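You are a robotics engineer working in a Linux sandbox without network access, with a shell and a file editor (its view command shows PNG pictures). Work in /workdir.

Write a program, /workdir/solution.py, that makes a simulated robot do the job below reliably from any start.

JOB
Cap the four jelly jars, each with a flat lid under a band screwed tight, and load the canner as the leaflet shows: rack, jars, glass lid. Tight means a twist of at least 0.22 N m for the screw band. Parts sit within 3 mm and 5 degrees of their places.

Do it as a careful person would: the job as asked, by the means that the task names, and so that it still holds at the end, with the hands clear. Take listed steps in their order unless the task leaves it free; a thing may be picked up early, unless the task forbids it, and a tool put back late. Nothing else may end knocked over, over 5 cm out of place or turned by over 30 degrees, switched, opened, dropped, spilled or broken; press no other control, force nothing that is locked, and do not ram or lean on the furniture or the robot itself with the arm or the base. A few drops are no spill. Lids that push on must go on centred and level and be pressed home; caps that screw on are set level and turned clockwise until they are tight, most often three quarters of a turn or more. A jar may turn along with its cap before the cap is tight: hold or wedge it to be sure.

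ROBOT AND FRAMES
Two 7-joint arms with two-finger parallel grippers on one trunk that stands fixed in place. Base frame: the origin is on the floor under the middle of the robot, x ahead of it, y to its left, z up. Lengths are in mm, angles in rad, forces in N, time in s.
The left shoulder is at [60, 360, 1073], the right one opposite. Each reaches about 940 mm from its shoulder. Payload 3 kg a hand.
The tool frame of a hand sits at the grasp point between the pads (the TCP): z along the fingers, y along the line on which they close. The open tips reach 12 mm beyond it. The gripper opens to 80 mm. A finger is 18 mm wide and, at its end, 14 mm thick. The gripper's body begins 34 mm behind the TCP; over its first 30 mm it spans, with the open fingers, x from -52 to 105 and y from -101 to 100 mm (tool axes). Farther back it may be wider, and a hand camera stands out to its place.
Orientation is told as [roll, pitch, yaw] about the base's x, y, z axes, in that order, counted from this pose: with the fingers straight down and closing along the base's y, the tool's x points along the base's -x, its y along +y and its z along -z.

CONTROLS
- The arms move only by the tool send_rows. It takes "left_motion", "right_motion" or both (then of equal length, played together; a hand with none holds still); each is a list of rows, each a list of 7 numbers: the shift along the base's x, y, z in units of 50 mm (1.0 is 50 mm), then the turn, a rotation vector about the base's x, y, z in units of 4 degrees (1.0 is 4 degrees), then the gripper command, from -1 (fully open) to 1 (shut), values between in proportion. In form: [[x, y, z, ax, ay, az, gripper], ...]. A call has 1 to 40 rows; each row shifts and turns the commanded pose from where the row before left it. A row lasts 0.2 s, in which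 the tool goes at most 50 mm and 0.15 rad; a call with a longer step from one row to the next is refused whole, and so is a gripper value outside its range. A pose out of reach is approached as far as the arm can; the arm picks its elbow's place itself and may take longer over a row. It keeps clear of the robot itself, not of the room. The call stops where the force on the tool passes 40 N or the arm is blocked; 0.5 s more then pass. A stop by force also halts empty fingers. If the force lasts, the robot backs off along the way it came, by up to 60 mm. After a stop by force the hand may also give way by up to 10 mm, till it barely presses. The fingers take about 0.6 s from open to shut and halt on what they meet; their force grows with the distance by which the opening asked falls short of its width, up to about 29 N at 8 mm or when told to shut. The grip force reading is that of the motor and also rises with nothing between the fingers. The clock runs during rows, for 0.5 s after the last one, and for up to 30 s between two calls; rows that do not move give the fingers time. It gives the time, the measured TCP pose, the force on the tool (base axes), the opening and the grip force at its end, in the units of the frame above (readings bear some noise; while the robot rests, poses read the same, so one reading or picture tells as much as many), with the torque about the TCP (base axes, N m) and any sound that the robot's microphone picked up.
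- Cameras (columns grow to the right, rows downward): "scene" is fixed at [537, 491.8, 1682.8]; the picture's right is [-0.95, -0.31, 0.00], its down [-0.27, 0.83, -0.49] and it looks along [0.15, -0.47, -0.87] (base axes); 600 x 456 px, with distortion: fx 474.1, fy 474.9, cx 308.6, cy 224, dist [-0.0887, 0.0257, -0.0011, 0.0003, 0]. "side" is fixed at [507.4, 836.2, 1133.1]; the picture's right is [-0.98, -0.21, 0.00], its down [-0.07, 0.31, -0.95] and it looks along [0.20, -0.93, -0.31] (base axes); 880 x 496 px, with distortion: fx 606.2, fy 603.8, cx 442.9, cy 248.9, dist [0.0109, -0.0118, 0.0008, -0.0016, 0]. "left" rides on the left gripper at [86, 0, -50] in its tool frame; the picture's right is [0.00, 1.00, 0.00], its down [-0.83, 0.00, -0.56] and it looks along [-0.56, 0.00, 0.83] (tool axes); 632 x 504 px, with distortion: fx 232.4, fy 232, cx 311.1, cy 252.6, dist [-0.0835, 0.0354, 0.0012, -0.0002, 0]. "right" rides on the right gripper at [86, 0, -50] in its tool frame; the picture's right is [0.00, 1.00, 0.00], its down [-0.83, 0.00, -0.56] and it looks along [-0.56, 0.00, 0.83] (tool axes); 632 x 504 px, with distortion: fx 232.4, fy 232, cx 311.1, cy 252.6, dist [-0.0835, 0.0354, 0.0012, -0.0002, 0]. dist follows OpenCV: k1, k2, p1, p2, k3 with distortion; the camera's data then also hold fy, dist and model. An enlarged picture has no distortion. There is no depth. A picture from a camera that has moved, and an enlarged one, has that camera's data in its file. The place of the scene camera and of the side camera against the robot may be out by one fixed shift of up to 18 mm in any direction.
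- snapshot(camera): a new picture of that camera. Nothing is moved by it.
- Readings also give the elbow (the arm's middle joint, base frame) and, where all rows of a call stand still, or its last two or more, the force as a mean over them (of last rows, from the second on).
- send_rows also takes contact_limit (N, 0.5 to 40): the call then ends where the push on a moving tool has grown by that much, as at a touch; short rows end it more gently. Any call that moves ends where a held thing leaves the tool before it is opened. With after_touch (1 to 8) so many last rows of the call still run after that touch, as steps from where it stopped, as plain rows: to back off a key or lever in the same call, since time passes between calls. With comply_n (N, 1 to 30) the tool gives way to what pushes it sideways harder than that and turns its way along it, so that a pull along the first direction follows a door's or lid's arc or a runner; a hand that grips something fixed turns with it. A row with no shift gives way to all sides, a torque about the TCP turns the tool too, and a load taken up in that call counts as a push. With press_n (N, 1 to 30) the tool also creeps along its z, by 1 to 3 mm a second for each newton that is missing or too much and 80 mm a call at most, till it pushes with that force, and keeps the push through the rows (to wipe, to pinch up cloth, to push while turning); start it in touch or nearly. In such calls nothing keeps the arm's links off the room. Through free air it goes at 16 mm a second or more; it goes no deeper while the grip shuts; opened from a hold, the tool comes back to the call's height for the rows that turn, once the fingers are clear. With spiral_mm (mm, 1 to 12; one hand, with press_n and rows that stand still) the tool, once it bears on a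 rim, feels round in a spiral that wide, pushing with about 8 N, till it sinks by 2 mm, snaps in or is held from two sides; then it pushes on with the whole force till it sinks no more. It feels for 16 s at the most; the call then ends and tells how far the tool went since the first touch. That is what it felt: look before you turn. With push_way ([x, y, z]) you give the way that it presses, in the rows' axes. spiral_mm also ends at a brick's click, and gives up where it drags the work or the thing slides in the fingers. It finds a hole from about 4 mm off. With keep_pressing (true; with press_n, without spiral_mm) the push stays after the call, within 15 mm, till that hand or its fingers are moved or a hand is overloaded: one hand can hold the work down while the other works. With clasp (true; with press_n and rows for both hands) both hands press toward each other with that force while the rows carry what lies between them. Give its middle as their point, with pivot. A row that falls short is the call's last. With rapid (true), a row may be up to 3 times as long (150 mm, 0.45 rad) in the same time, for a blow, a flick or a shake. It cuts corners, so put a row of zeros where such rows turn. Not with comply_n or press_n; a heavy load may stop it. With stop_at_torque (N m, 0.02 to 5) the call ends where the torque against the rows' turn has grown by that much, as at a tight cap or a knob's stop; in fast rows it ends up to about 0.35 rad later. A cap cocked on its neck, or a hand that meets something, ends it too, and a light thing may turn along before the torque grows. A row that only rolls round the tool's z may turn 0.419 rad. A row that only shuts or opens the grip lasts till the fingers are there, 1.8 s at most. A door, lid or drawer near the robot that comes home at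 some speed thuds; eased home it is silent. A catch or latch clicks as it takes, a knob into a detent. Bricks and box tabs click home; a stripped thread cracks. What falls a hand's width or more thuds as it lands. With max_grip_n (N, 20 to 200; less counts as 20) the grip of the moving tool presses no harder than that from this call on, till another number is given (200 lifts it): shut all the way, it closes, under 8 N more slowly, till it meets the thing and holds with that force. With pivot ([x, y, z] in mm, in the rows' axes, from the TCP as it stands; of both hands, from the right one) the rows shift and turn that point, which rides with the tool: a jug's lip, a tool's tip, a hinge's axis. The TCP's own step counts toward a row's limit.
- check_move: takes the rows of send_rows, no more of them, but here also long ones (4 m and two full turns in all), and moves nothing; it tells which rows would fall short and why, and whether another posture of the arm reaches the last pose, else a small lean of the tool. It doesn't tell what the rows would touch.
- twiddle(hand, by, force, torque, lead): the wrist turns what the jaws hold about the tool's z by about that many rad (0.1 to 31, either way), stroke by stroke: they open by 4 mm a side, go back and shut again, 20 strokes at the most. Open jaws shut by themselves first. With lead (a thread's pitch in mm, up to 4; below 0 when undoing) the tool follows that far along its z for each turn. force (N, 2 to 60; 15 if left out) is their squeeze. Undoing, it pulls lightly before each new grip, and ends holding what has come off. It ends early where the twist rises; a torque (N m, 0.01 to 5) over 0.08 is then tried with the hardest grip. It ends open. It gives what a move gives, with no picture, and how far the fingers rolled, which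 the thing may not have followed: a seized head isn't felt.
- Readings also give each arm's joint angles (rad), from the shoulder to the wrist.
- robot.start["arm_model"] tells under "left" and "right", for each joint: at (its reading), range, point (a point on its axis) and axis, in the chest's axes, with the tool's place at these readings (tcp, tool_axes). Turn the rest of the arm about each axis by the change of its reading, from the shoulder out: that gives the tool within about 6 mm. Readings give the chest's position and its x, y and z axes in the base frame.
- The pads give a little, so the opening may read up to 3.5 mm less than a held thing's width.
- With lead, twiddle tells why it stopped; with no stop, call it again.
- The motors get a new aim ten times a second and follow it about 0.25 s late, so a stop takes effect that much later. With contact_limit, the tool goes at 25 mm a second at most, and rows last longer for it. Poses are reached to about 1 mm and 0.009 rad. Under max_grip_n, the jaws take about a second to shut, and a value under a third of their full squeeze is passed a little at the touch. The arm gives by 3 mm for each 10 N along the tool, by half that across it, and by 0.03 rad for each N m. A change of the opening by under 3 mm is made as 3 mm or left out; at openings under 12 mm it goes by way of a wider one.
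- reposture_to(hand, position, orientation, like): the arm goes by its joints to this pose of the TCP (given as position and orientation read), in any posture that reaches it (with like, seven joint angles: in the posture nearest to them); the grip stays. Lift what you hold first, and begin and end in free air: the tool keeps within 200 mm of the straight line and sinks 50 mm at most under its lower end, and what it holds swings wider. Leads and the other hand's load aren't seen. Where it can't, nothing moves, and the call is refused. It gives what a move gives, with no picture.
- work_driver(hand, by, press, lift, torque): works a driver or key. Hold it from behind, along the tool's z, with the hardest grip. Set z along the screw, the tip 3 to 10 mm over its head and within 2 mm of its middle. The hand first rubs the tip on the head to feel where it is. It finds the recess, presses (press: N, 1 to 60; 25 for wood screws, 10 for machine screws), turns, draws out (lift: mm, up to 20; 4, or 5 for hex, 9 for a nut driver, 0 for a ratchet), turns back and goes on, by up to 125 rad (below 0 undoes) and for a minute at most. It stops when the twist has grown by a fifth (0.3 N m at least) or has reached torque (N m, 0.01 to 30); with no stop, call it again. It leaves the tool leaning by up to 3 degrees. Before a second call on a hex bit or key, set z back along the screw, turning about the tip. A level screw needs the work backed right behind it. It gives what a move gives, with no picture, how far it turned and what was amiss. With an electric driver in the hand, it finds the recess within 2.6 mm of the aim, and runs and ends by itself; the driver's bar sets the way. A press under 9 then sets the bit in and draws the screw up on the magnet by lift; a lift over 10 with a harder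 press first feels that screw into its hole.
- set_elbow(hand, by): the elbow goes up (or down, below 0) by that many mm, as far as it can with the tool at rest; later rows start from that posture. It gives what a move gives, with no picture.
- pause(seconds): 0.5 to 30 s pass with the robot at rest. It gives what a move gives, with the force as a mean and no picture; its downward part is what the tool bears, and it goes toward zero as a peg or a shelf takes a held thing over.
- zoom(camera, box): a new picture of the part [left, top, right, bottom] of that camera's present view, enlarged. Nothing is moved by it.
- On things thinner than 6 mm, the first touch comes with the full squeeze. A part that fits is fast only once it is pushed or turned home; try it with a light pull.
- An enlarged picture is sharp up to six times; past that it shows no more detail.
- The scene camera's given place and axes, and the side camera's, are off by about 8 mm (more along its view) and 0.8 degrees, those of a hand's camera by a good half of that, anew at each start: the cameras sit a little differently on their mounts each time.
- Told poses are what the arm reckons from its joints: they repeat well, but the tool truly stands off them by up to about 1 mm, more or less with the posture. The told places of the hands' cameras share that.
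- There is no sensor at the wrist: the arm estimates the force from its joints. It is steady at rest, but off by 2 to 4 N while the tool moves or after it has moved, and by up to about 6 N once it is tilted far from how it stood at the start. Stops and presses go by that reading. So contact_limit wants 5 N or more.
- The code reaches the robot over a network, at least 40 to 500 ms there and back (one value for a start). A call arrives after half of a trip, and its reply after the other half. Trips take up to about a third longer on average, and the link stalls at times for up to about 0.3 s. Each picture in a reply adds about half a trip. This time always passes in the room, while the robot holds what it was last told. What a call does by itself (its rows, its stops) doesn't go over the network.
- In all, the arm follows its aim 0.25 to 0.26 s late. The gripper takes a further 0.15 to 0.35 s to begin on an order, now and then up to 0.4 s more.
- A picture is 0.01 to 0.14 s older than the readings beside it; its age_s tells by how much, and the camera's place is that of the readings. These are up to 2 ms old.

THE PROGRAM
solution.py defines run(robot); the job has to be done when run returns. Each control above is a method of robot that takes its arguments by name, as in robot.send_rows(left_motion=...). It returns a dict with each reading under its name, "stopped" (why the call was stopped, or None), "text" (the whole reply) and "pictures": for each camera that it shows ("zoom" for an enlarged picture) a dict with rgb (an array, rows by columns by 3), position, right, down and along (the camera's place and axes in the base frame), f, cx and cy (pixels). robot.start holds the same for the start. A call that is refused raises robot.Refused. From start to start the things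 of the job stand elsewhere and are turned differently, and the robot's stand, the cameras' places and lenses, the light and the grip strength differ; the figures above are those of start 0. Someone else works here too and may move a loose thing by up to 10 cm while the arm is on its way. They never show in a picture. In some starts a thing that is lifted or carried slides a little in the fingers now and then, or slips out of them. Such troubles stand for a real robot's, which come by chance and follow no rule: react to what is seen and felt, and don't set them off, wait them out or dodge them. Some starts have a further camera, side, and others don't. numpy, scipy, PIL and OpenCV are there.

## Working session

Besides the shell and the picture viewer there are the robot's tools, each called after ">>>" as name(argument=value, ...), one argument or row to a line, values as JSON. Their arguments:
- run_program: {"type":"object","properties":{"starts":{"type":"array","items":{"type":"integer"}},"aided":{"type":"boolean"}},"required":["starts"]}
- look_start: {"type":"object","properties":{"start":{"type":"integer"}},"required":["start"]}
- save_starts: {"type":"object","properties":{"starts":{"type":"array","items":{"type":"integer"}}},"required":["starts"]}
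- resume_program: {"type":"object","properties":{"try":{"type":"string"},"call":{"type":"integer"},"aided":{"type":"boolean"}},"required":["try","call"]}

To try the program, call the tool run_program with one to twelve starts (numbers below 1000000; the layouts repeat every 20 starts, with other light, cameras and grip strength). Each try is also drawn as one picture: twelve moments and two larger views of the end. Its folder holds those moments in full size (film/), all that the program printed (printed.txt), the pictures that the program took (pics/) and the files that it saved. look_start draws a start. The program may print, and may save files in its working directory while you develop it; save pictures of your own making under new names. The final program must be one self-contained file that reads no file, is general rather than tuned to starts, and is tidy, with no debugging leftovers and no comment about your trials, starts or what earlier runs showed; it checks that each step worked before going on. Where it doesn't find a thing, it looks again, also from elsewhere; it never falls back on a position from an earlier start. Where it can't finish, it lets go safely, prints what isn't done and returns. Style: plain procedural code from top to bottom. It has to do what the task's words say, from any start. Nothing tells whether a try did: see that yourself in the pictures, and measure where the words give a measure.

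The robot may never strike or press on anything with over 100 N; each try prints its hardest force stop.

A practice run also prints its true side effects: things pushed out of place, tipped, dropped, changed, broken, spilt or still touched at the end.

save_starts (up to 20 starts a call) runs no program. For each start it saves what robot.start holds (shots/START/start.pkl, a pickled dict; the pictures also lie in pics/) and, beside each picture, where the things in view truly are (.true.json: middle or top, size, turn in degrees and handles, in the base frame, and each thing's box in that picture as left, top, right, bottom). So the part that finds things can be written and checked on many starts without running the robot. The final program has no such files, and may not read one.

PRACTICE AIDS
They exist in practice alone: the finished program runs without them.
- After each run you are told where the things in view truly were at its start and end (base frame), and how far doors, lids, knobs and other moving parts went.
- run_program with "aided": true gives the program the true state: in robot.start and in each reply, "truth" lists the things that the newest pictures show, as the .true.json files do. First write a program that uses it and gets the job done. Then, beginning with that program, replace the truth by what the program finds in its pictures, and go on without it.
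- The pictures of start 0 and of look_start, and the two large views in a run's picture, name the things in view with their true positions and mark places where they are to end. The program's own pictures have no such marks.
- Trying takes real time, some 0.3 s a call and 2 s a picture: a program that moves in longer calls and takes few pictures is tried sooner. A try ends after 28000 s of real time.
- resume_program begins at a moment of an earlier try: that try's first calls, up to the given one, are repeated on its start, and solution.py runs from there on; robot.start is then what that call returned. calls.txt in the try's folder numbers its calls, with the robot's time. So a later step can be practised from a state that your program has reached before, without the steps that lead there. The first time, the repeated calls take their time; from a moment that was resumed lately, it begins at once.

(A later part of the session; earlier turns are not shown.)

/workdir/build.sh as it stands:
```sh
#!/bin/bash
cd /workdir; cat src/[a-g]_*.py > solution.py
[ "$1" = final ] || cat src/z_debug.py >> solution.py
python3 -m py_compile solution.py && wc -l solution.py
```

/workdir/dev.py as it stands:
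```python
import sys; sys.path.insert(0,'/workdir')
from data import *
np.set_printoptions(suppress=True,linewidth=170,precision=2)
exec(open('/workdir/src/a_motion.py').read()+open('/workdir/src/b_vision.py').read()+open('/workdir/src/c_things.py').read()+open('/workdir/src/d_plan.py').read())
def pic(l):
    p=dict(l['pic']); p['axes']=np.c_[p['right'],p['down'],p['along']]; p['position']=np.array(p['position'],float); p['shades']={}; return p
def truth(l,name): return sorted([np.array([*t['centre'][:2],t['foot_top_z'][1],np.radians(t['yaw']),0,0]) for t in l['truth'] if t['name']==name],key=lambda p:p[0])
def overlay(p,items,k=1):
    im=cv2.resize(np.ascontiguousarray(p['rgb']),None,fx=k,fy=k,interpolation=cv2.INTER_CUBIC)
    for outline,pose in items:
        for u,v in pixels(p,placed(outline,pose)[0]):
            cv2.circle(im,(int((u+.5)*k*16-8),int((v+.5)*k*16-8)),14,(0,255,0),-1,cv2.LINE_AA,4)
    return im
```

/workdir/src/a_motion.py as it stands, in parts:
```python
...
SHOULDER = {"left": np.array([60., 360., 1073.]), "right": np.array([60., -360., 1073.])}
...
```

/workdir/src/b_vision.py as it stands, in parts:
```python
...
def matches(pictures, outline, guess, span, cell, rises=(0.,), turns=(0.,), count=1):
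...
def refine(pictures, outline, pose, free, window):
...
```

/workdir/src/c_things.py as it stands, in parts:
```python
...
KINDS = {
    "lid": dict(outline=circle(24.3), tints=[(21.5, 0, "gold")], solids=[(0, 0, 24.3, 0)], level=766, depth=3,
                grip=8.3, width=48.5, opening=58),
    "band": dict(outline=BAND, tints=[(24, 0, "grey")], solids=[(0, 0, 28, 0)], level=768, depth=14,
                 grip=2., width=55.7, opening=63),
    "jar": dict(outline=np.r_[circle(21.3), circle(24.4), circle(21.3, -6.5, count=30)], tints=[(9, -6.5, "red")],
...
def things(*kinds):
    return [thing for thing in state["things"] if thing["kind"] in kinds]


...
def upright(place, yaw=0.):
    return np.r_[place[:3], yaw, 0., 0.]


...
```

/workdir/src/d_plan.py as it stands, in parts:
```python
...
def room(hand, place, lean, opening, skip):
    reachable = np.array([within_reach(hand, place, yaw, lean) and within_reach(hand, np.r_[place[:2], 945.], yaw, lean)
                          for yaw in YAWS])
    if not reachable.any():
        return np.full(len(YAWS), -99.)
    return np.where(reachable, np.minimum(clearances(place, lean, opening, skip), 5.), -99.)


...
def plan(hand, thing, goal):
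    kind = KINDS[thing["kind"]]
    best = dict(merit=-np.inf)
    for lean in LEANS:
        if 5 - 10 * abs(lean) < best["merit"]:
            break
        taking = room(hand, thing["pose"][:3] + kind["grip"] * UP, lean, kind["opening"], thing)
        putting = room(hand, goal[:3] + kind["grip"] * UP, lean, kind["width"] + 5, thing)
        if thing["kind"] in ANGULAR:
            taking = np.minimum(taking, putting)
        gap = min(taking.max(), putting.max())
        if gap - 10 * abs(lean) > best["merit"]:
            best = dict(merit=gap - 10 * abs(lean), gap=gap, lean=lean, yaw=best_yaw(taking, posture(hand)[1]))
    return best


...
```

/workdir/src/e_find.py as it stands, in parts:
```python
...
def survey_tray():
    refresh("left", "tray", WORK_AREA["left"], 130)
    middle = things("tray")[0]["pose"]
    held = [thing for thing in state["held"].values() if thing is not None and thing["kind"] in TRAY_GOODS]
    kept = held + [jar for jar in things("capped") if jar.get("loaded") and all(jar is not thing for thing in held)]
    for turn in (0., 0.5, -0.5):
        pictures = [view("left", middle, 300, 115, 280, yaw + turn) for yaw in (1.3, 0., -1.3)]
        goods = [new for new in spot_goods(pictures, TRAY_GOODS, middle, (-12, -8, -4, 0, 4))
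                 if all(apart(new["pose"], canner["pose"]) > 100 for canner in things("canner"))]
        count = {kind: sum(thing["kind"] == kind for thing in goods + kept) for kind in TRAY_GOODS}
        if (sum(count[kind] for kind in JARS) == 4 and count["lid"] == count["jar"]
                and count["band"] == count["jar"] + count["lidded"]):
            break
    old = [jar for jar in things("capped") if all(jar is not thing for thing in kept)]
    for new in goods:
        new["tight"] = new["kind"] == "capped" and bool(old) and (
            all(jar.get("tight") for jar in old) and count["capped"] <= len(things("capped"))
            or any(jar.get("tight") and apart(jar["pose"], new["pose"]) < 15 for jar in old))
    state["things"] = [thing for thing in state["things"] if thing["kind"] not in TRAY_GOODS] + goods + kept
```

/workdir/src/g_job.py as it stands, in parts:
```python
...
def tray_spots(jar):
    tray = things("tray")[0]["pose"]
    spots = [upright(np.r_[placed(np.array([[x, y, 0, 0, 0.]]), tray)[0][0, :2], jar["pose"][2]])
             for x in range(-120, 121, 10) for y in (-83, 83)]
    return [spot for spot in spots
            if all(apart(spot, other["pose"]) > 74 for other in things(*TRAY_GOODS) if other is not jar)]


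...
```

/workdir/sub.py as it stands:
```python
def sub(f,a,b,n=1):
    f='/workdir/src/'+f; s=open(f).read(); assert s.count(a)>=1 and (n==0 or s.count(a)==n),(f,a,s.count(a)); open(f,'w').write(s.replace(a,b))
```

View /workdir/start0/pics/000_scene.png

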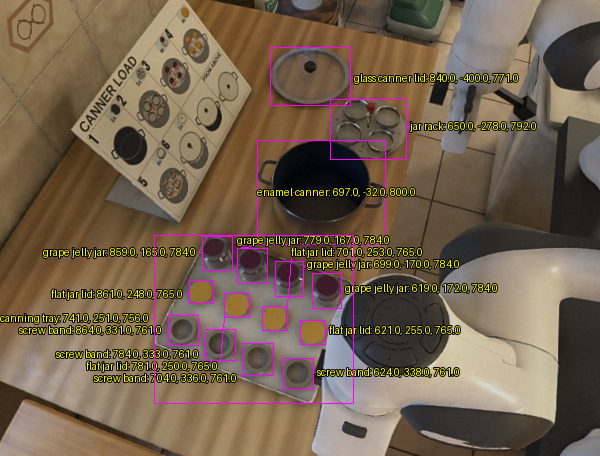

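```bash
cd /workdir && ls; ls runs; cat > lg.sh <<'EOF'
#!/bin/bash
# usage: lg.sh run [all]
f=$(ls -d /workdir/runs/$1*)
for d in $f; do echo "== $d"
if [ "$2" = all ]; then cat $d/printed.txt; else grep -v '^   \. ' $d/printed.txt; fi | grep -v '^$' | sed 's/cap_next\///; s/\[0. 0. 0.\] //; s/  */ /g; s/\[ /[/g; s/ \]/]/g' | cut -c1-${W:-170}
done
EOF
chmod +x lg.sh; ./lg.sh 017; ls shots shots/0; cat t12.py
```

```text
__pycache__
build.sh
cal0.npy
cal0r.npy
data.py
dev.py
geo.py
kin.py
lib0.py
lib1.py
mont.py
mounts.pkl
pics
runs
shots
solution.py
src
start0
sub.py
t1.py
t10.py
t11.py
t12.py
t13.py
t2.py
t3.py
t4.py
t5.py
t6.py
t7.py
t8.py
t9.py
tools_list.py
v
002_start0
003_start0
004_start0
005_start0
006_start0
007_start0
008_start0
009_start0
010_start0
011_start0
012_start0
013_start1
013_start2
013_start3
014_start10
014_start11
014_start32
014_start4
014_start5
014_start53
014_start6
014_start7
014_start74
014_start8
014_start9
014_start95
015_start0
016_start0
017_start0
== /workdir/runs/017_start0
GOODS 3 [('lid', [621.0, 249.0, 760.0]), ('lid', [704.0, 249.0, 766.0]), ('lid', [786.0, 245.0, 760.0]), ('lid', [869.0, 244.0, 760.0])]
MOUNT [-2.23 -2.46 2.09 0.68 -0.11 1.01 764.96] 24 [0.17 0.27 0.38]
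FIT 17 refresh/search canner [697.07 -31.82 847.42] [3.01 0. 0.] d[-0.43 0.68 -2.58] s0.78 | [697.0, -32.0] 850.0 y3.0 t0
FIT 19 survey_tray/refresh/search tray [740.71 248.02 750.72] [-1.87 0. 0.] d[0.71 -1.98 2.22] s0.71 | [741.0, 251.0] 763.0 y-92.0 t0
GOODS 25 [('band', [863.0, 330.0, 768.0]), ('lid', [622.0, 255.0, 766.0]), ('band', [785.0, 335.0, 764.0]), ('lid', [702.0, 253.0, 762.0]), ('lid', [782.0, 250.0, 766.0])
FIT 27 lay_lid/locate jar [619.03 172.02 812.65] d[0.72 0.51 2.65] s0.91 | [619.0, 172.0] 814.0 y-92.0 t0
FIT 29 lay_lid/carry/pick/locate lid [621.53 254.82 764.88] d[-0.18 0.01 -1.12] s1.00 | [621.0, 255.0] 766.0 y-92.0 t0
PLAN left lid {'merit': 5.0, 'gap': 5.0, 'lean': 0.0, 'yaw': -1.29}
FIT 32 lay_lid/carry/pick/take_hold/still_there lid [621.14 255.68 766.08] d[-0.39 0.85 1.21] s0.85 | [621.0, 255.0] 766.0 y-92.0 t0
FIT 41 lay_lid/carry/put/held_pose lid [619.54 171.88 851.26] [-0.06 -1.55 -0.86] d[0.44 0.18 0.16] s0.97 | [619.0, 172.0] 853.0 y-92.0 t0
FIT 42 lay_lid/carry/put/still_there jar [619.27 171.64 813.08] d[0.25 -0.38 0.43] s0.79 | [619.0, 172.0] 814.0 y-92.0 t0
FIT 50 lay_lid/locate lidded [619.49 172.15 814.11] d[0.47 0.13 -0.03] s1.00 | [619.0, 172.0] 815.0 y-92.0 t0
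FIT 52 lay_band/locate lidded [619.47 171.95 813.99] d[-0.02 -0.2 -0.12] s1.00 | [619.0, 172.0] 815.0 y-92.0 t0
FIT 54 lay_band/carry/pick/locate band [623.84 337.75 766.67] d[0.43 1.33 -1.33] s1.00 | [624.0, 338.0] 768.0 y-92.0 t0
PLAN left band {'merit': 3.77, 'gap': 4.81, 'lean': -0.1, 'yaw': -0.94}
FIT 57 lay_band/carry/pick/take_hold/still_there band [624.24 337.65 767.69] d[0.4 -0.1 1.01] s0.96 | [624.0, 338.0] 768.0 y-92.0 t0
FIT 66 lay_band/carry/put/held_pose band [620.21 171.81 858.25] [0.4 -0.07 0.14] d[0.91 -0.09 2.05] s0.97 | [620.0, 172.0] 859.0 y-91.0 t0
FIT 67 lay_band/carry/put/still_there lidded [619.63 172.26 814.38] d[0.16 0.31 0.39] s0.65 | [619.0, 172.0] 815.0 y-92.0 t0
FIT 75 run_down/locate capped [619.87 172.71 821.93] d[0.4 0.76 0.14] s0.99 | [620.0, 173.0] 823.0 y-91.0 t0
Traceback (most recent call last):
 File "solution.py", line 904, in run
 try: _run0(robot)
 ~~~~~^^^^^^^
 File "solution.py", line 845, in run
 while not cap_next():
 ~~~~~~~~^^
 File "solution.py", line 788, in cap_next
 run_down(jar)
 ~~~~~~~~^^^^^
 File "solution.py", line 716, in run_down
 first = bearing("left", jar["pose"]) + WRIST_RANGE["left"][1] - 0.1
 ~~~~~~~^^^^^^^^^^^^^^^^^^^^^
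 File "solution.py", line 39, in bearing
 way = place - SHOULDER[hand]
 ~~~~~~^~~~~~~~~~~~~~~~
ValueError: operands could not be broadcast together with shapes (6,) (3,) 
end
shots:
0
1
10
11
12
13
14
15
16
17
18
19
2
3
4
5
6
7
8
9

shots/0:
pics
start.pkl
from dev import *
import time
state['readings']=dict(left_position=[600,300,900],left_orientation=[0,0,0],right_position=[600,-300,900],right_orientation=[0,0,0])
t0=time.time()
for y in (30,0,-30,-60,-100):
    s='%4d '%y
    for x in (680,740,770,790,810,840):
        s+=' |'
        for k in (0,1,2,3):
            b=[]
            for hand,src in (('left',(700,250)),('right',(620,100))):
                jar=dict(kind='capped',pose=upright(np.array([*src,816.6])))
                state['things']=[jar,dict(kind='canner',pose=upright(np.array([x,y,850.]))),dict(kind='rack',pose=upright(np.array([x,y,756.])))]
                if hand=='right': jar['pose'][:2]=(600,-200)
                p=plan(hand,jar,np.r_[POCKETS[k]+(x,y),818.6]); b.append((p['merit'],hand[0],np.degrees(p['lean']),p['gap']))
            m=b[0] if b[0][3]>2.5 else max(b); s+=' %s%d/%.0f'%(m[1],round(m[2]),m[3])
    print(s)
print(time.time()-t0)
```

```bash
cd /workdir && python3 - <<'EOF'
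from sub import sub
sub('a_motion.py',"way = place - SHOULDER[hand]\n    return np.arctan2","way = place[:2] - SHOULDER[hand][:2]\n    return np.arctan2")
sub('e_find.py','''    old = [jar for jar in things("capped")''','''    tray = things("tray")[0]
    guess, _ = matches(pictures, KINDS["tray"]["outline"], upright(np.r_[middle[:2], KINDS["tray"]["level"]], middle[3]), 12, 1.2,
                       (-3, 0, 3), np.arange(-2, 3) * 0.015)[0]
    tray["pose"], _ = refine(pictures, KINDS["tray"]["outline"], guess, range(4), 2.)
    print("TRAY", tray["pose"], _)
    old = [jar for jar in things("capped")''')
sub('d_plan.py','''if 5 - 10 * abs(lean) < best["merit"]''','''if 4 - 10 * abs(lean) < best["merit"]''')
sub('d_plan.py','''opening, skip), 5.), -99.)''','''opening, skip), 4.), -99.)''')
EOF
./build.sh
```

```text
912 solution.py
```

>>> run_program(
  starts=[0],
  aided=true,
)

```text
start 0: the program ran to its end; ended at 263 s after 153 calls; force stops 0; side effects: cn band1 is still touched; picture: runs/018_start0/film.png
truly, at the start (base frame, mm): enamel canner middle [697.0, -32.0, 800.0], turned 3.0 degrees; jar rack middle [650.0, -278.0, 792.0], turned -89.0 degrees; glass canner lid middle [840.0, -400.0, 771.0], turned -90.0 degrees; grape jelly jar middle [619.0, 172.0, 784.0], turned -92.0 degrees; flat jar lid middle [621.0, 255.0, 765.0], turned -92.0 degrees; grape jelly jar middle [699.0, 170.0, 784.0], turned -92.0 degrees; flat jar lid middle [701.0, 253.0, 765.0], turned -92.0 degrees; grape jelly jar middle [779.0, 167.0, 784.0], turned -92.0 degrees; flat jar lid middle [781.0, 250.0, 765.0], turned -92.0 degrees; grape jelly jar middle [859.0, 165.0, 784.0], turned -92.0 degrees; flat jar lid middle [861.0, 248.0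, 765.0], turned -92.0 degrees; screw band middle [624.0, 338.0, 761.0], turned -92.0 degrees; screw band middle [704.0, 336.0, 761.0], turned -92.0 degrees; screw band middle [784.0, 333.0, 761.0], turned -92.0 degrees; screw band middle [864.0, 331.0, 761.0], turned -92.0 degrees; canning tray middle [741.0, 251.0, 756.0], turned -92.0 degrees
truly, at the end (base frame, mm): enamel canner middle [697.0, -32.0, 800.0], turned 3.0 degrees; jar rack middle [650.0, -278.0, 792.0], turned -89.0 degrees; glass canner lid middle [840.0, -400.0, 771.0], turned -90.0 degrees; grape jelly jar middle [619.0, 163.0, 788.0], turned -57.0 degrees; flat jar lid middle [619.0, 158.0, 817.0], turned -59.0 degrees; grape jelly jar middle [699.0, 170.0, 784.0], turned -92.0 degrees; flat jar lid middle [701.0, 253.0, 765.0], turned -92.0 degrees; grape jelly jar middle [779.0, 167.0, 784.0], turned -92.0 degrees; flat jar lid middle [781.0, 250.0, 765.0], turned -92.0 degrees; grape jelly jar middle [859.0, 165.0, 784.0], turned -92.0 degrees; flat jar lid middle [861.0, 248.0, 765.0], turned -92.0 degrees; screw band middle [624.0, 338.0, 761.0], turned -92.0 degrees; screw band middle [619.0, 159.0, 813.0], turned -151.0 degrees; screw band middle [784.0, 333.0, 761.0], turned -92.0 degrees; screw band middle [864.0, 331.0, 761.0], turned -92.0 degrees; canning tray middle [741.0, 251.0, 756.0], turned -92.0 degrees
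.3] M0.43
   . 139 t239 cap_next/tighten/twist_tight/move l [651.1 250.6 981.7] y-1.626 l0.002 w54.0 F[3.2, 0.6, -1.5] M0.45
   . 140 t240 cap_next/tighten/twist_tight/move l [651.1 250.4 981.7] y-1.662 l-0.003 w54.0 F[3.3, 0.8, -0.9] M0.55
   . 141 t241 cap_next/tighten/twist_tight/move l [651.6 250.4 981.9] y-1.693 l-0.005 w54.0 F[3.8, 2.2, -1.0] M0.6
   . 142 t242 cap_next/tighten/twist_tight/move l [651.2 250.8 982. ] y-1.717 l-0.005 w54.0 F[4.9, 2.0, -1.3] M0.7
   . 143 t244 cap_next/tighten/twist_tight/move l [651.1 250.8 982. ] y-1.703 l-0.005 w54.0 F[3.4, 0.2, -0.6] M0.28
   . 144 t246 cap_next/tighten/set_opening r [649.8 245.9 932.3] y1.572 l1.332 w79.8 F[-0.9, 0.2, 0.7] M-0.19
   . 145 t248 cap_next/tighten/go/move r [653.4 195.4 945.9] y1.570 l1.330 w79.8 F[-1.0, 0.1, -0.3] M-0.25
   . 146 t249 cap_next/tighten/go/move r [651.9 139.2 972.7] y1.571 l1.330 w79.8 F[-0.6, 0.3, -1.1] M-0.23
   . 147 t252 cap_next/tighten/go/move r [ 649.4  -49.9 1039.8] y1.571 l1.331 w79.8 F[-4.0, 1.5, 1.4] M-0.47
   . 148 t255 cap_next/tighten/go/move r [ 600.1 -149.8 1059.6] y1.574 l0.004 w79.8 F[-1.4, 0.1, 2.9] M0.0
   . 149 t257 cap_next/tighten/put/travel/go/move l [619.9 172.  933.8] y-1.714 l0.002 w54.0 F[-0.6, -0.4, -1.8] M-0.08
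   . 150 t259 cap_next/tighten/put/go/move l [620.1 172.5 856.5] y-1.705 l-0.007 w54.0 F[-0.4, -0.7, -2.3] M0.03
FIT 151 cap_next/tighten/put/held_pose capped [620.18 177.86 852.5 ] [100.55  -0.6    0.2 ] d[0.08 5.36 1.  ] s0.62 | [620.0, 165.0] 856.0 y-150.0 t9
   . 152 t262 cap_next/tighten/put/lower/move l [619.  166.1 832. ] y-1.714 l-0.007 w54.0 F[-0.4, 0.4, -1.4] M0.02
   . 153 t263 cap_next/tighten/put/lower/move l [619.1 166.5 826.8] y-1.714 l-0.007 w54.0 F[0.1, 0.1, -1.3] M0.05 NOTE stopped in row 3 (left hand): the force on the tool changed by as much as was asked; the commanded pose now lies on the row's line, as far along as the tool got
Traceback (most recent call last):
  File "solution.py", line 909, in run
    try: _run0(robot)
         ~~~~~^^^^^^^
  File "solution.py", line 850, in run
    while not cap_next():
              ~~~~~~~~^^
  File "solution.py", line 795, in cap_next
    tighten(jar)
    ~~~~~~~^^^^^
  File "solution.py", line 778, in tighten
    put("left", home)
    ~~~^^^^^^^^^^^^^^
  File "solution.py", line 646, in put
    raise Setback(f"the {thing['kind']} met something on its way down")
<run_path>.Setback: the capped met something on its way down














































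end
```

```bash
cd /workdir && ./lg.sh 018 all | sed -n '/run_down/,$p' | head -90; ./lg.sh 018 | grep TRAY; ls runs/018*/pics | tail -8
```

```text
 . 73 t124 run_down/locate/view/travel/go/move l [619.7 171.9 878.3] y-0.935 l0.002 w63.3 F[-1.8, -0.1, -1.7] M-0.07
 . 74 t126 run_down/locate/view/travel/go/move l [663.8 112.1 892.8] y-0.943 l0.000 w63.3 F[-1.2, 0.7, -0.4] M-0.06
FIT 75 run_down/locate capped [620.11 172.49 822.53] d[0.2 0.52 -0.11] s1.00 | [620.0, 172.0] 823.0 y-88.0 t0
 . 76 t131 run_down/take_hold/travel/go/move l [620.5 173.1 877.6] y1.428 l-0.002 w63.3 F[-0.7, 0.8, 0.3] M0.09
 . 77 t132 run_down/take_hold/move l [619.4 172.6 867.4] y1.426 l-0.002 w63.3 F[-0.8, 0.8, 1.2] M0.06
FIT 78 run_down/take_hold/still_there capped [620.4 172.54 822.72] d[0.28 0.05 0.2] s0.97 | [620.0, 172.0] 823.0 y-88.0 t0
 . 79 t134 run_down/take_hold/lower/move l [620.2 171.9 839.7] y1.426 l0.003 w63.3 F[-1.3, -0.5, 0.6] M0.07
 . 80 t136 run_down/take_hold/lower/move l [620.2 173.5 831.3] y1.426 l-0.002 w63.3 F[-1.3, 0.4, -0.1] M0.11
 . 81 t137 run_down/take_hold/lower/move l [619.9 172.1 827.1] y1.426 l-0.002 w63.3 F[0.6, -0.1, 0.1] M0.07
 . 82 t139 run_down/take_hold/shut/set_opening l [620. 172.2 827.1] y1.433 l-0.002 w54.0 F[0.2, 0.6, -0.3] M0.08
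 . 83 t141 run_down/shift/move l [620.2 172.1 827.] y1.433 l-0.002 w54.0 F[-2.7, 1.8, 7.9] M0.07
 . 84 t149 run_down/move l [621. 171. 823.7] y-3.477 l-0.003 w54.1 F[-1.4, -2.0, 7.5] M0.07
 . 85 t151 run_down/shift/move l [620.3 172.5 824.] y-3.475 l-0.002 w54.1 F[-0.7, -1.4, 0.1] M0.01
 . 86 t152 run_down/set_opening l [620.4 172.5 825.2] y-3.475 l-0.002 w63.1 F[-0.7, -0.6, -0.4] M0.01
 . 87 t156 run_down/go/move l [620. 172.4 824.9] y1.426 l0.007 w63.1 F[-0.6, -0.2, -1.0] M-0.04
 . 88 t158 run_down/shut/set_opening l [619.9 172.3 824.7] y1.423 l0.007 w54.7 F[-0.5, -0.2, -1.0] M-0.04
 . 89 t160 run_down/shift/move l [620. 172.2 824.7] y1.422 l0.004 w54.7 F[-1.9, 0.3, 8.6] M-0.04
 . 90 t168 run_down/move l [622. 170.7 822.4] y-3.463 l-0.009 w54.7 F[-0.5, -1.5, 11.1] M0.03
 . 91 t170 run_down/shift/move l [620.2 172.2 822.5] y-3.462 l0.002 w54.7 F[-0.6, -0.6, 0.1] M0.01
 . 92 t171 run_down/set_opening l [620.2 172.1 822.5] y-3.463 l0.002 w62.9 F[-0.8, -1.1, -0.4] M-0.01
 . 93 t172 run_down/let_go/set_opening l [620.2 172.1 822.6] y-3.463 l0.002 w62.9 F[-0.8, -1.1, -0.5] M-0.01
 . 94 t174 run_down/let_go/shift/move l [620. 172.2 846.9] y-3.463 l-0.003 w62.9 F[-0.2, 0.8, -1.6] M-0.08
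 . 95 t175 run_down/locate/view/travel/go/move l [619.9 172.4 878.5] y-3.463 l-0.003 w62.9 F[-1.1, -0.2, -0.9] M0.09
 . 96 t176 run_down/locate/view/travel/go/move l [550.3 195.2 885.7] y-3.463 l0.003 w62.9 F[0.1, 0.0, -0.6] M0.08
FIT 97 run_down/locate capped [619.47 171.88 816.58] d[-0.64 -0.62 0.75] s0.99 | [619.0, 172.0] 817.0 y71.0 t0
 . 98 t178 tighten/locate/view/travel/go/move l [549.1 195.2 886.5] y-3.463 l0.003 w62.9 F[0.1, -0.5, -1.1] M0.06
FIT 99 tighten/locate capped [619.67 172.03 816.7] d[0.2 0.16 0.12] s0.99 | [619.0, 172.0] 817.0 y71.0 t0
 . 100 t180 tighten/pick/locate/view/travel/go/move l [549.1 195.1 886.7] y-3.454 l-0.005 w62.9 F[-1.1, -0.3, -0.6] M0.02
FIT 101 tighten/pick/locate capped [619.5 171.95 816.53] d[-0.17 -0.09 -0.17] s1.00 | [619.0, 172.0] 817.0 y71.0 t0
PLAN left capped {'merit': 4.0, 'gap': 4.0, 'lean': 0.0, 'yaw': -3.46}
 . 102 t182 tighten/pick/take_hold/travel/go/move l [619.6 172.1 878.3] y-3.463 l-0.001 w62.9 F[-0.7, 0.6, -0.8] M0.08
 . 103 t183 tighten/pick/take_hold/move l [619.5 172.3 861.8] y-3.463 l-0.003 w62.9 F[-1.1, 0.3, 0.0] M0.03
FIT 104 tighten/pick/take_hold/still_there capped [619.47 171.96 816.98] d[-0.03 0.01 0.45] s0.99 | [619.0, 172.0] 817.0 y71.0 t0
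 . 105 t186 tighten/pick/take_hold/lower/move l [619. 171.3 833.8] y-3.457 l0.004 w62.9 F[-1.3, -0.2, 0.6] M0.1
 . 106 t187 tighten/pick/take_hold/lower/move l [619.8 171.9 824.8] y-3.457 l0.004 w62.9 F[-1.0, 0.1, 1.7] M0.07
 . 107 t188 tighten/pick/take_hold/lower/move l [620. 172. 821.4] y-3.457 l-0.003 w62.9 F[-1.4, 0.5, 0.6] M0.16
 . 108 t190 tighten/pick/take_hold/shut/set_opening l [620. 171.9 821.5] y-3.464 l-0.004 w54.9 F[-1.9, -0.2, 0.6] M0.16
 . 109 t192 tighten/pick/shift/move l [619.9 172.2 837.1] y-3.464 l-0.004 w54.9 F[-1.2, -0.1, -3.4] M0.02
 . 110 t194 tighten/travel/go/move l [620.3 172.1 932.9] y-3.464 l-0.004 w54.9 F[-0.9, 0.5, -2.9] M0.01
 . 111 t198 tighten/travel/go/move l [650.3 249.7 981.2] y-0.901 l-0.003 w54.9 F[-1.4, -0.5, -2.7] M0.01
FIT 112 tighten/held_pose capped [651.54 248.68 976.85] [146.62 -0.11 -0.23] d[1.24 -1.02 0.65] s0.98 | [651.0, 249.0] 977.0 y-142.0 t0
 . 113 t202 tighten/go/move r [600. -149.7 1059.5] y1.567 l-0.002 w80.0 F[-1.0, -0.1, 1.1] M0.1
 . 114 t206 tighten/go/move r [649.8 -49.5 1040.4] y1.570 l1.334 w80.0 F[-0.6, -1.0, -0.3] M-0.02
 . 115 t208 tighten/go/move r [651.1 139.2 971.9] y1.569 l1.335 w80.0 F[-1.9, -1.0, -0.5] M-0.23
 . 116 t210 tighten/go/move r [651.6 194.9 945.9] y1.571 l1.323 w80.0 F[-0.1, -0.9, -0.7] M-0.09
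 . 117 t212 tighten/go/move r [651.5 246. 933.2] y1.572 l1.330 w80.0 F[-1.0, -2.2, 1.4] M-0.19
 . 118 t214 tighten/shut/set_opening r [651.2 246.1 933.2] y1.572 l1.330 w55.1 F[-1.9, -2.4, 1.1] M-0.33
 . 119 t216 tighten/twist_tight/move l [650.5 250. 981.] y-0.920 l-0.004 w54.9 F[1.2, -0.8, -2.3] M0.39
 . 120 t217 tighten/twist_tight/move l [650.5 250.3 981.5] y-0.956 l-0.003 w54.9 F[1.1, 0.0, -3.0] M0.45
 . 121 t218 tighten/twist_tight/move l [650.1 250.6 981.2] y-0.997 l-0.005 w54.7 F[1.1, -0.9, -2.3] M0.39
 . 122 t219 tighten/twist_tight/move l [650. 250.4 981.4] y-1.033 l-0.007 w54.7 F[1.7, 1.5, -2.1] M0.43
 . 123 t220 tighten/twist_tight/move l [650.2 250.4 981.9] y-1.072 l-0.007 w54.5 F[0.2, 0.7, -2.4] M0.24
 . 124 t222 tighten/twist_tight/move l [650.4 250.5 981.5] y-1.106 l-0.007 w54.1 F[0.0, 1.2, -0.5] M0.16
 . 125 t223 tighten/twist_tight/move l [650.3 250.4 981.7] y-1.136 l-0.002 w54.1 F[-0.2, 0.0, -1.1] M0.33
 . 126 t224 tighten/twist_tight/move l [650.5 250.6 981.7] y-1.164 l-0.004 w54.1 F[-0.1, 1.7, -0.5] M0.53
 . 127 t225 tighten/twist_tight/move l [650.2 250.4 981.7] y-1.197 l-0.004 w54.1 F[1.1, 0.5, -0.6] M0.57
 . 128 t226 tighten/twist_tight/move l [650.5 250.3 981.7] y-1.232 l-0.003 w54.1 F[0.3, -1.1, -0.2] M0.63
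 . 129 t227 tighten/twist_tight/move l [650.2 249.5 982.] y-1.273 l-0.003 w54.3 F[-0.6, -1.8, -2.8] M0.64
 . 130 t228 tighten/twist_tight/move l [650.4 250. 981.7] y-1.306 l-0.002 w54.5 F[0.6, -2.8, -0.2] M0.59
 . 131 t230 tighten/twist_tight/move l [650.6 250.1 981.7] y-1.341 l-0.002 w54.7 F[-0.7, -0.5, -0.8] M0.58
 . 132 t231 tighten/twist_tight/move l [650.7 249.8 981.7] y-1.374 l-0.002 w54.7 F[-1.1, -1.4, -1.4] M0.6
 . 133 t232 tighten/twist_tight/move l [650.7 249.9 981.5] y-1.412 l-0.003 w54.7 F[-0.1, 0.3, -0.8] M0.5
 . 134 t233 tighten/twist_tight/move l [650.3 250.5 981.8] y-1.449 l-0.004 w54.7 F[1.5, 0.3, -1.3] M0.39
 . 135 t234 tighten/twist_tight/move l [651.1 250.9 981.2] y-1.490 l-0.002 w54.3 F[0.8, 1.0, -0.9] M0.19
 . 136 t235 tighten/twist_tight/move l [651.3 251.2 981.3] y-1.524 l-0.003 w54.1 F[2.6, 1.3, -0.7] M0.27
 . 137 t237 tighten/twist_tight/move l [651.1 251.3 982.] y-1.559 l-0.006 w54.1 F[3.4, 2.7, -1.8] M0.27
 . 138 t238 tighten/twist_tight/move l [651.2 250.8 981.6] y-1.592 l0.002 w54.1 F[2.7, 0.6, -1.3] M0.43
 . 139 t239 tighten/twist_tight/move l [651.1 250.6 981.7] y-1.626 l0.002 w54.0 F[3.2, 0.6, -1.5] M0.45
 . 140 t240 tighten/twist_tight/move l [651.1 250.4 981.7] y-1.662 l-0.003 w54.0 F[3.3, 0.8, -0.9] M0.55
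 . 141 t241 tighten/twist_tight/move l [651.6 250.4 981.9] y-1.693 l-0.005 w54.0 F[3.8, 2.2, -1.0] M0.6
 . 142 t242 tighten/twist_tight/move l [651.2 250.8 982.] y-1.717 l-0.005 w54.0 F[4.9, 2.0, -1.3] M0.7
 . 143 t244 tighten/twist_tight/move l [651.1 250.8 982.] y-1.703 l-0.005 w54.0 F[3.4, 0.2, -0.6] M0.28
 . 144 t246 tighten/set_opening r [649.8 245.9 932.3] y1.572 l1.332 w79.8 F[-0.9, 0.2, 0.7] M-0.19
 . 145 t248 tighten/go/move r [653.4 195.4 945.9] y1.570 l1.330 w79.8 F[-1.0, 0.1, -0.3] M-0.25
 . 146 t249 tighten/go/move r [651.9 139.2 972.7] y1.571 l1.330 w79.8 F[-0.6, 0.3, -1.1] M-0.23
 . 147 t252 tighten/go/move r [649.4 -49.9 1039.8] y1.571 l1.331 w79.8 F[-4.0, 1.5, 1.4] M-0.47
 . 148 t255 tighten/go/move r [600.1 -149.8 1059.6] y1.574 l0.004 w79.8 F[-1.4, 0.1, 2.9] M0.0
 . 149 t257 tighten/put/travel/go/move l [619.9 172. 933.8] y-1.714 l0.002 w54.0 F[-0.6, -0.4, -1.8] M-0.08
 . 150 t259 tighten/put/go/move l [620.1 172.5 856.5] y-1.705 l-0.007 w54.0 F[-0.4, -0.7, -2.3] M0.03
FIT 151 tighten/put/held_pose capped [620.18 177.86 852.5] [100.55 -0.6 0.2] d[0.08 5.36 1.] s0.62 | [620.0, 165.0] 856.0 y-150.0 t9
 . 152 t262 tighten/put/lower/move l [619. 166.1 832.] y-1.714 l-0.007 w54.0 F[-0.4, 0.4, -1.4] M0.02
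 . 153 t263 tighten/put/lower/move l [619.1 166.5 826.8] y-1.714 l-0.007 w54.0 F[0.1, 0.1, -1.3] M0.05 NOTE stopped in row 3 (left hand): the force on the tool changed by
Traceback (most recent call last):
 File "solution.py", line 909, in run
 try: _run0(robot)
 ~~~~~^^^^^^^
 File "solution.py", line 850, in run
 while not cap_next():
 ~~~~~~~~^^
 File "solution.py", line 795, in cap_next
TRAY [741.22 251.08 759.48 -0.03 0. 0.] 0.7301587301587301
125_zoom.json
125_zoom.png
128_zoom.json
128_zoom.png
138_zoom.json
138_zoom.png
181_zoom.json
181_zoom.png
```

```bash
cd /workdir && for r in 009 010 011 012; do echo == $r; grep -v '^$' runs/${r}_start0/printed.txt | cut -c1-200 | sed 's/  */ /g' | tail -32; done | head -140
```

```text
== 009
 l [620.9, 256.3, 940.6] [0.0, 0.0, -1.801] F [-0.5, 0.2, -2.6] M [0.06, 0.08, 0.04] w 54.1 28.7 t 119.1
 truth [('flat jar lid', [622.0, 255.0, 765.0], -92.0, 0, [763.0, 766.0]), ('grape jelly jar', [622.0, 259.0, 906.0], 152.0, 0, [875.0, 936.0]), ('flat jar lid', [621.0, 260.0, 935.0], 139.0, 0, [93
0 -1.855 ML 0.0 MR 0.37 [(' jar', 149.0), (' lid', 136.0), ('band', -164.0)] None []
1 -1.904 ML -0.05 MR 0.37 [(' jar', 146.0), (' lid', 133.0), ('band', -167.0)] None []
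2 -1.964 ML -0.01 MR 0.38 [(' jar', 143.0), (' lid', 130.0), ('band', -171.0)] None []
3 -2.013 ML 0.05 MR 0.37 [(' jar', 140.0), (' lid', 127.0), ('band', -173.0)] None []
4 -2.063 ML 0.13 MR 0.37 [(' jar', 137.0), (' lid', 124.0), ('band', -176.0)] None []
5 -2.119 ML 0.01 MR 0.35 [(' jar', 134.0), (' lid', 121.0), ('band', -180.0)] None []
6 -2.168 ML -0.02 MR 0.36 [(' jar', 131.0), (' lid', 118.0), ('band', 178.0)] None []
7 -2.223 ML -0.02 MR 0.37 [(' jar', 128.0), (' lid', 115.0), ('band', 174.0)] None []
8 -2.276 ML 0.01 MR 0.37 [(' jar', 125.0), (' lid', 112.0), ('band', 171.0)] None []
9 -2.325 ML -0.01 MR 0.35 [(' jar', 122.0), (' lid', 109.0), ('band', 169.0)] None []
10 -2.379 ML 0.03 MR 0.38 [(' jar', 119.0), (' lid', 106.0), ('band', 166.0)] None []
11 -2.426 ML 0.0 MR 0.37 [(' jar', 116.0), (' lid', 103.0), ('band', 163.0)] None []
12 -2.482 ML 0.08 MR 0.37 [(' jar', 113.0), (' lid', 100.0), ('band', 160.0)] None []
13 -2.536 ML 0.05 MR 0.37 [(' jar', 110.0), (' lid', 97.0), ('band', 157.0)] None []
14 -2.589 ML -0.04 MR 0.39 [(' jar', 107.0), (' lid', 94.0), ('band', 154.0)] None []
15 -2.639 ML 0.07 MR 0.38 [(' jar', 104.0), (' lid', 91.0), ('band', 151.0)] None []
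16 -2.692 ML 0.0 MR 0.37 [(' jar', 101.0), (' lid', 88.0), ('band', 148.0)] None []
17 -2.747 ML 0.07 MR 0.38 [(' jar', 98.0), (' lid', 85.0), ('band', 145.0)] None []
18 -2.794 ML 0.07 MR 0.37 [(' jar', 95.0), (' lid', 82.0), ('band', 142.0)] None []
19 -2.852 ML 0.07 MR 0.36 [(' jar', 92.0), (' lid', 79.0), ('band', 139.0)] None []
20 -2.899 ML 0.02 MR 0.35 [(' jar', 89.0), (' lid', 76.0), ('band', 136.0)] None []
21 -2.955 ML 0.01 MR 0.35 [(' jar', 86.0), (' lid', 73.0), ('band', 133.0)] None []
22 -3.004 ML -0.08 MR 0.36 [(' jar', 83.0), (' lid', 70.0), ('band', 130.0)] None []
23 -3.06 ML -0.05 MR 0.34 [(' jar', 80.0), (' lid', 67.0), ('band', 127.0)] None []
24 -3.108 ML -0.03 MR 0.35 [(' jar', 77.0), (' lid', 64.0), ('band', 124.0)] None []
25 3.119 ML 0.05 MR 0.31 [(' jar', 74.0), (' lid', 61.0), ('band', 121.0)] None []
26 3.074 ML 0.42 MR 0.19 [(' jar', 72.0), (' lid', 59.0), ('band', 118.0)] None []
27 3.035 ML 0.65 MR 0.15 [(' jar', 69.0), (' lid', 56.0), ('band', 116.0)] None []
28 2.993 ML 1.08 MR 0.11 [(' jar', 67.0), (' lid', 54.0), ('band', 113.0)] None []
29 2.95 ML 1.47 MR -0.09 [(' jar', 64.0), (' lid', 52.0), ('band', 111.0)] None []
== 010
move l [650.0, 250.1, 984.5] [-0.002, 0.002, -1.201] F [-0.8, -1.0, -2.5] M [0.14, 0.01, 0.03] w 54.3 28.9 t 105.5
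 [(' lid', 622.0, 255.0, 765.0, -92.0, 0), (' jar', 650.0, 250.0, 949.0, -174.0, 0), (' lid', 650.0, 250.0, 979.0, 173.0, 0), ('band', 651.0, 250.0, 975.0, -127.0, 0)]
move r [600.6, -150.2, 1059.8] [0.005, 0.0, 1.571] F [-0.3, -3.0, 1.3] M [0.46, 0.02, 0.06] w 80.0 0.0 t 109.7
move r [651.2, -51.2, 1040.4] [0.007, -1.325, 1.564] F [-0.8, -0.5, 0.5] M [0.03, -0.2, -0.16] w 80.0 0.0 t 113.1
[0.098, 0.384, 0.148, 1.911, 1.492, 1.197, -2.251] [251.8, -329.0, 1336.0] [-0.042, 0.255, 0.239, 1.974, -0.077, 0.923, -0.965]
move r [650.7, 139.3, 977.1] [0.007, -1.323, 1.565] F [0.2, 0.1, 0.7] M [-0.01, -0.19, -0.08] w 80.0 0.1 t 115.0
move r [651.0, 194.5, 938.1] [0.004, -1.325, 1.569] F [-0.7, -0.5, 0.8] M [-0.01, -0.16, -0.26] w 80.0 0.0 t 116.4
move r [650.7, 246.3, 938.6] [0.005, -1.325, 1.567] F [-2.8, 0.0, -1.9] M [0.38, -0.27, -0.34] w 80.0 0.0 t 120.6
[0.517, 0.962, 0.26, 1.237, 1.597, 0.768, -2.182] [315.1, -191.0, 1188.1] [-0.042, 0.255, 0.239, 1.972, -0.077, 0.923, -0.965]
grip r [650.5, 246.2, 938.6] [0.003, -1.325, 1.569] F [-2.8, 0.1, -2.1] M [0.32, -0.16, -0.38] w 55.3 28.5 t 122.5
 l [650.8, 250.0, 984.8] [0.0, 0.002, -1.201] F [-1.1, 0.3, -2.4] M [0.01, -0.3, 0.1] w 54.3 29.5 t 122.5
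 truth [('flat jar lid', [622.0, 255.0, 765.0], -92.0, 0, [763.0, 766.0]), ('grape jelly jar', [651.0, 250.0, 949.0], -174.0, 0, [919.0, 979.0]), ('flat jar lid', [650.0, 250.0, 979.0], 173.0, 0, [9
0 -1.251 ML 0.4 MR -0.45 [(' jar', -175.0), (' lid', 172.0), ('band', -129.0)] None []
1 -1.302 ML 0.68 MR -0.7 [(' jar', -175.0), (' lid', 172.0), ('band', -131.0)] None []
2 -1.358 ML 0.81 MR -0.9 [(' jar', -175.0), (' lid', 172.0), ('band', -132.0)] None []
3 -1.413 ML 0.67 MR -0.77 [(' jar', -175.0), (' lid', 172.0), ('band', -132.0)] None []
4 -1.466 ML 0.64 MR -0.82 [(' jar', -175.0), (' lid', 172.0), ('band', -132.0)] None []
5 -1.517 ML 0.54 MR -0.47 [(' jar', -175.0), (' lid', 172.0), ('band', -132.0)] None []
6 -1.567 ML 0.42 MR -0.35 [(' jar', -174.0), (' lid', 172.0), ('band', -132.0)] None []
7 -1.625 ML 0.14 MR -0.17 [(' jar', -174.0), (' lid', 172.0), ('band', -131.0)] None []
8 -1.677 ML 0.15 MR -0.21 [(' jar', -174.0), (' lid', 172.0), ('band', -131.0)] None []
9 -1.719 ML 0.59 MR -0.86 [(' jar', -175.0), (' lid', 171.0), ('band', -132.0)] None []
10 -1.77 ML 0.79 MR -0.73 [(' jar', -175.0), (' lid', 171.0), ('band', -133.0)] None []
11 -1.829 ML 0.58 MR -0.79 [(' jar', -175.0), (' lid', 171.0), ('band', -133.0)] None []
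12 -1.876 ML 0.59 MR -0.74 [(' jar', -175.0), (' lid', 171.0), ('band', -132.0)] None []
13 -1.936 ML 0.45 MR -0.6 [(' jar', -175.0), (' lid', 172.0), ('band', -132.0)] None []
14 -1.992 ML 0.35 MR -0.41 [(' jar', -174.0), (' lid', 172.0), ('band', -132.0)] None []
15 -2.046 ML 0.29 MR -0.36 [(' jar', -174.0), (' lid', 172.0), ('band', -132.0)] None []
16 -2.093 ML 0.29 MR -0.56 [(' jar', -174.0), (' lid', 172.0), ('band', -132.0)] None []
17 -2.135 ML 0.74 MR -0.92 [(' jar', -175.0), (' lid', 171.0), ('band', -133.0)] None []
18 -2.192 ML 0.71 MR -0.98 [(' jar', -175.0), (' lid', 171.0), ('band', -133.0)] None []
19 -2.241 ML 0.7 MR -0.84 [(' jar', -175.0), (' lid', 171.0), ('band', -133.0)] None []
== 011
 truth [('enamel canner', [697.0, -32.0, 800.0], 3.0, 0, [750.0, 850.0])]
move r [705.7, -56.4, 1089.8] [0.0, 0.304, -1.201] F [-2.6, -0.9, 1.1] M [0.13, -0.29, -0.13] w 80.0 0.0 t 33.7
move r [649.5, -278.4, 999.5] [0.0, 0.007, 0.0] F [-2.2, -2.3, 0.5] M [0.3, -0.11, 0.17] w 80.0 0.0 t 36.9
move r [649.6, -278.2, 859.2] [0.0, 0.006, -0.002] F [-0.3, -0.4, 0.8] M [0.22, -0.04, 0.06] w 40.1 0.1 t 38.6
move r [649.8, -278.3, 826.8] [0.0, 0.004, -0.002] F [-0.7, -2.7, 0.3] M [0.5, 0.02, 0.14] w 40.1 0.1 t 41.1
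grip r [649.7, -278.4, 826.8] [0.0, 0.004, -0.002] F [-1.5, -2.5, -0.2] M [0.57, -0.07, 0.14] w 17.7 28.8 t 42.5
move r [649.5, -278.4, 959.8] [0.0, 0.006, -0.002] F [-0.4, -0.5, -1.6] M [0.26, 0.07, 0.09] w 17.7 29.0 t 44.8
 truth [('jar rack', [649.0, -279.0, 925.0], -89.0, 0, [882.0, 967.0])]
move r [696.3, -32.1, 959.2] [-0.003, 0.0, 0.029] F [-1.5, -0.8, 1.8] M [0.2, -0.1, 0.02] w 17.7 29.0 t 48.8
 truth [('enamel canner', [697.0, -32.0, 800.0], 3.0, 0, [750.0, 850.0]), ('jar rack', [697.0, -33.0, 924.0], -87.0, 0, [882.0, 967.0])]
move r [697.0, -32.6, 841.9] [-0.003, 0.0, 0.029] F [-0.7, -0.9, -0.2] M [0.09, -0.19, 0.18] w 17.7 28.9 t 54.8
move r [697.3, -32.5, 830.9] [-0.002, -0.002, 0.029] F [-1.0, -2.1, -0.2] M [0.29, -0.21, 0.2] w 17.7 29.2 t 57.4 stopped in row 9 (right hand): the force on the tool changed by as much as was a
grip r [696.2, -32.7, 831.1] [-0.002, -0.002, 0.029] F [0.5, -2.3, 0.8] M [0.25, -0.03, 0.17] w 39.5 0.2 t 58.7
move r [696.4, -32.0, 959.5] [-0.002, -0.002, 0.029] F [-0.4, -0.3, -0.5] M [0.16, 0.09, 0.2] w 39.5 0.1 t 61.0
 truth [('enamel canner', [697.0, -32.0, 800.0], 3.0, 0, [750.0, 850.0]), ('jar rack', [697.0, -34.0, 796.0], -87.0, 0, [754.0, 838.0])]
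 RESYNC
move r [723.5, -32.0, 995.7] [0.004, 0.271, 0.009] F [0.8, -0.9, 0.9] M [0.36, 0.14, -0.04] w 39.5 0.0 t 63.1 right hand out of reach, approached as far as the arm can: row 3 (row 3: the arm is 
 truth [('enamel canner', [697.0, -32.0, 800.0], 3.0, 0, [750.0, 850.0]), ('jar rack', [697.0, -34.0, 796.0], -87.0, 0, [754.0, 838.0])]
move r [840.3, -400.2, 959.5] [0.0, 0.004, 0.0] F [0.0, -2.0, 1.6] M [0.33, -0.04, 0.2] w 59.7 0.0 t 66.8
move r [839.8, -400.0, 819.1] [0.0, 0.004, 0.002] F [-1.9, -0.2, 0.3] M [0.1, -0.17, 0.03] w 59.7 0.0 t 68.6
move r [840.0, -399.4, 788.5] [0.0, 0.004, 0.002] F [-1.8, -0.2, 0.6] M [0.16, -0.08, -0.12] w 59.7 0.1 t 70.9
grip r [840.0, -399.5, 788.6] [0.0, 0.003, -0.005] F [-1.2, -0.4, 2.5] M [0.19, -0.06, -0.1] w 31.7 28.7 t 72.5
move r [840.4, -399.7, 919.3] [0.0, 0.003, -0.005] F [-2.8, -1.9, -3.1] M [0.26, -0.27, 0.08] w 31.7 29.0 t 74.9
 truth [('glass canner lid', [840.0, -401.0, 902.0], -90.0, 0, [881.0, 924.0])]
move r [696.2, -31.7, 919.6] [0.002, 0.003, -0.005] F [-0.8, -0.1, -3.6] M [0.23, 0.09, 0.14] w 31.7 29.1 t 80.2
 truth [('enamel canner', [697.0, -32.0, 800.0], 3.0, 0, [750.0, 850.0]), ('jar rack', [697.0, -34.0, 796.0], -87.0, 0, [754.0, 838.0]), ('glass canner lid', [696.0, -33.0, 902.0], -90.0, 0, [881.0,
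move r [696.5, -31.6, 881.7] [0.0, 0.003, -0.005] F [-2.0, -1.1, -0.6] M [0.35, -0.25, -0.03] w 31.7 29.1 t 85.6 stopped in row 21 (right hand): the force on the tool changed by as much as was a
grip r [696.5, -31.5, 881.9] [0.0, 0.003, -0.005] F [-2.4, -0.7, 1.5] M [0.32, -0.27, -0.01] w 59.7 0.1 t 86.9
 RESYNC
move r [722.0, -32.4, 1005.1] [-0.003, 0.265, 0.003] F [-1.1, -1.8, 0.8] M [0.22, -0.06, -0.03] w 59.7 0.0 t 88.7 right hand out of reach, approached as far as the arm can: row 4 (row 4: the arm
 truth [('enamel canner', [697.0, -32.0, 800.0], 3.0, 0, [750.0, 850.0]), ('jar rack', [697.0, -34.0, 796.0], -87.0, 0, [754.0, 838.0]), ('glass canner lid', [697.0, -33.0, 864.0], -90.0, 0, [843.0,
 truth [('enamel canner', [697.0, -32.0, 800.0], 3.0, 0, [750.0, 850.0]), ('jar rack', [697.0, -34.0, 796.0], -87.0, 0, [754.0, 838.0]), ('glass canner lid', [697.0, -33.0, 864.0], -90.0, 0, [843.0,
== 012
move r [700.1, -278.1, 899.5] [-0.002, 0.0, 0.003] F [-0.4, -1.6, 2.2] M [0.22, 0.21, 0.19] w 0.0 22.7 t 2.9
0 60 depth behind tcp 34.4 [-1.4, -1.2, 0.2] True
0 90 depth behind tcp 34.8 [-1.0, -0.9, 1.0] True
0 104 depth behind tcp 39.8 [0.0, -2.1, -0.2] True
30 60 depth behind tcp 56.0 [-0.3, -1.1, 0.2] False
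38 60 depth behind tcp 56.3 [-1.8, -0.3, 0.6] False
46 60 depth behind tcp 56.1 [-0.1, -0.5, 1.7] False
-30 60 depth behind tcp 55.9 [-2.5, -2.4, -0.4] False
-38 60 depth behind tcp 56.0 [-0.6, -3.1, 1.4] False
-46 60 depth behind tcp 56.2 [0.1, -0.5, 0.2] False
-56 60 depth behind tcp 56.2 [-2.6, 0.0, 1.8] False
-30 95 depth behind tcp 56.0 [-1.6, -0.8, 1.4] False
-38 95 depth behind tcp 56.1 [-2.0, -2.4, 1.1] False
-46 95 depth behind tcp 56.5 [0.2, -1.0, -1.0] False
-46 30 depth behind tcp 55.9 [-1.9, -1.8, 0.4] False
-40 0 depth behind tcp 45.3 [-3.2, -0.4, 2.6] True
-50 0 depth behind tcp 45.5 [1.1, -0.4, 1.4] True
-58 0 depth behind tcp 45.5 [-0.5, -0.5, 0.4] True
50 0 depth behind tcp 56.0 [0.5, -0.1, 0.7] False
70 0 depth behind tcp 56.1 [-1.5, -0.8, 1.7] False
86 0 depth behind tcp 52.0 [-0.6, -0.4, 1.2] True
100 0 depth behind tcp 49.9 [0.0, -1.2, 2.8] True
110 0 depth behind tcp 56.3 [0.1, 0.3, -1.5] False
86 20 depth behind tcp 55.7 [0.0, -1.1, 3.2] False
86 28 depth behind tcp 55.8 [-1.6, -1.1, 0.2] False
```

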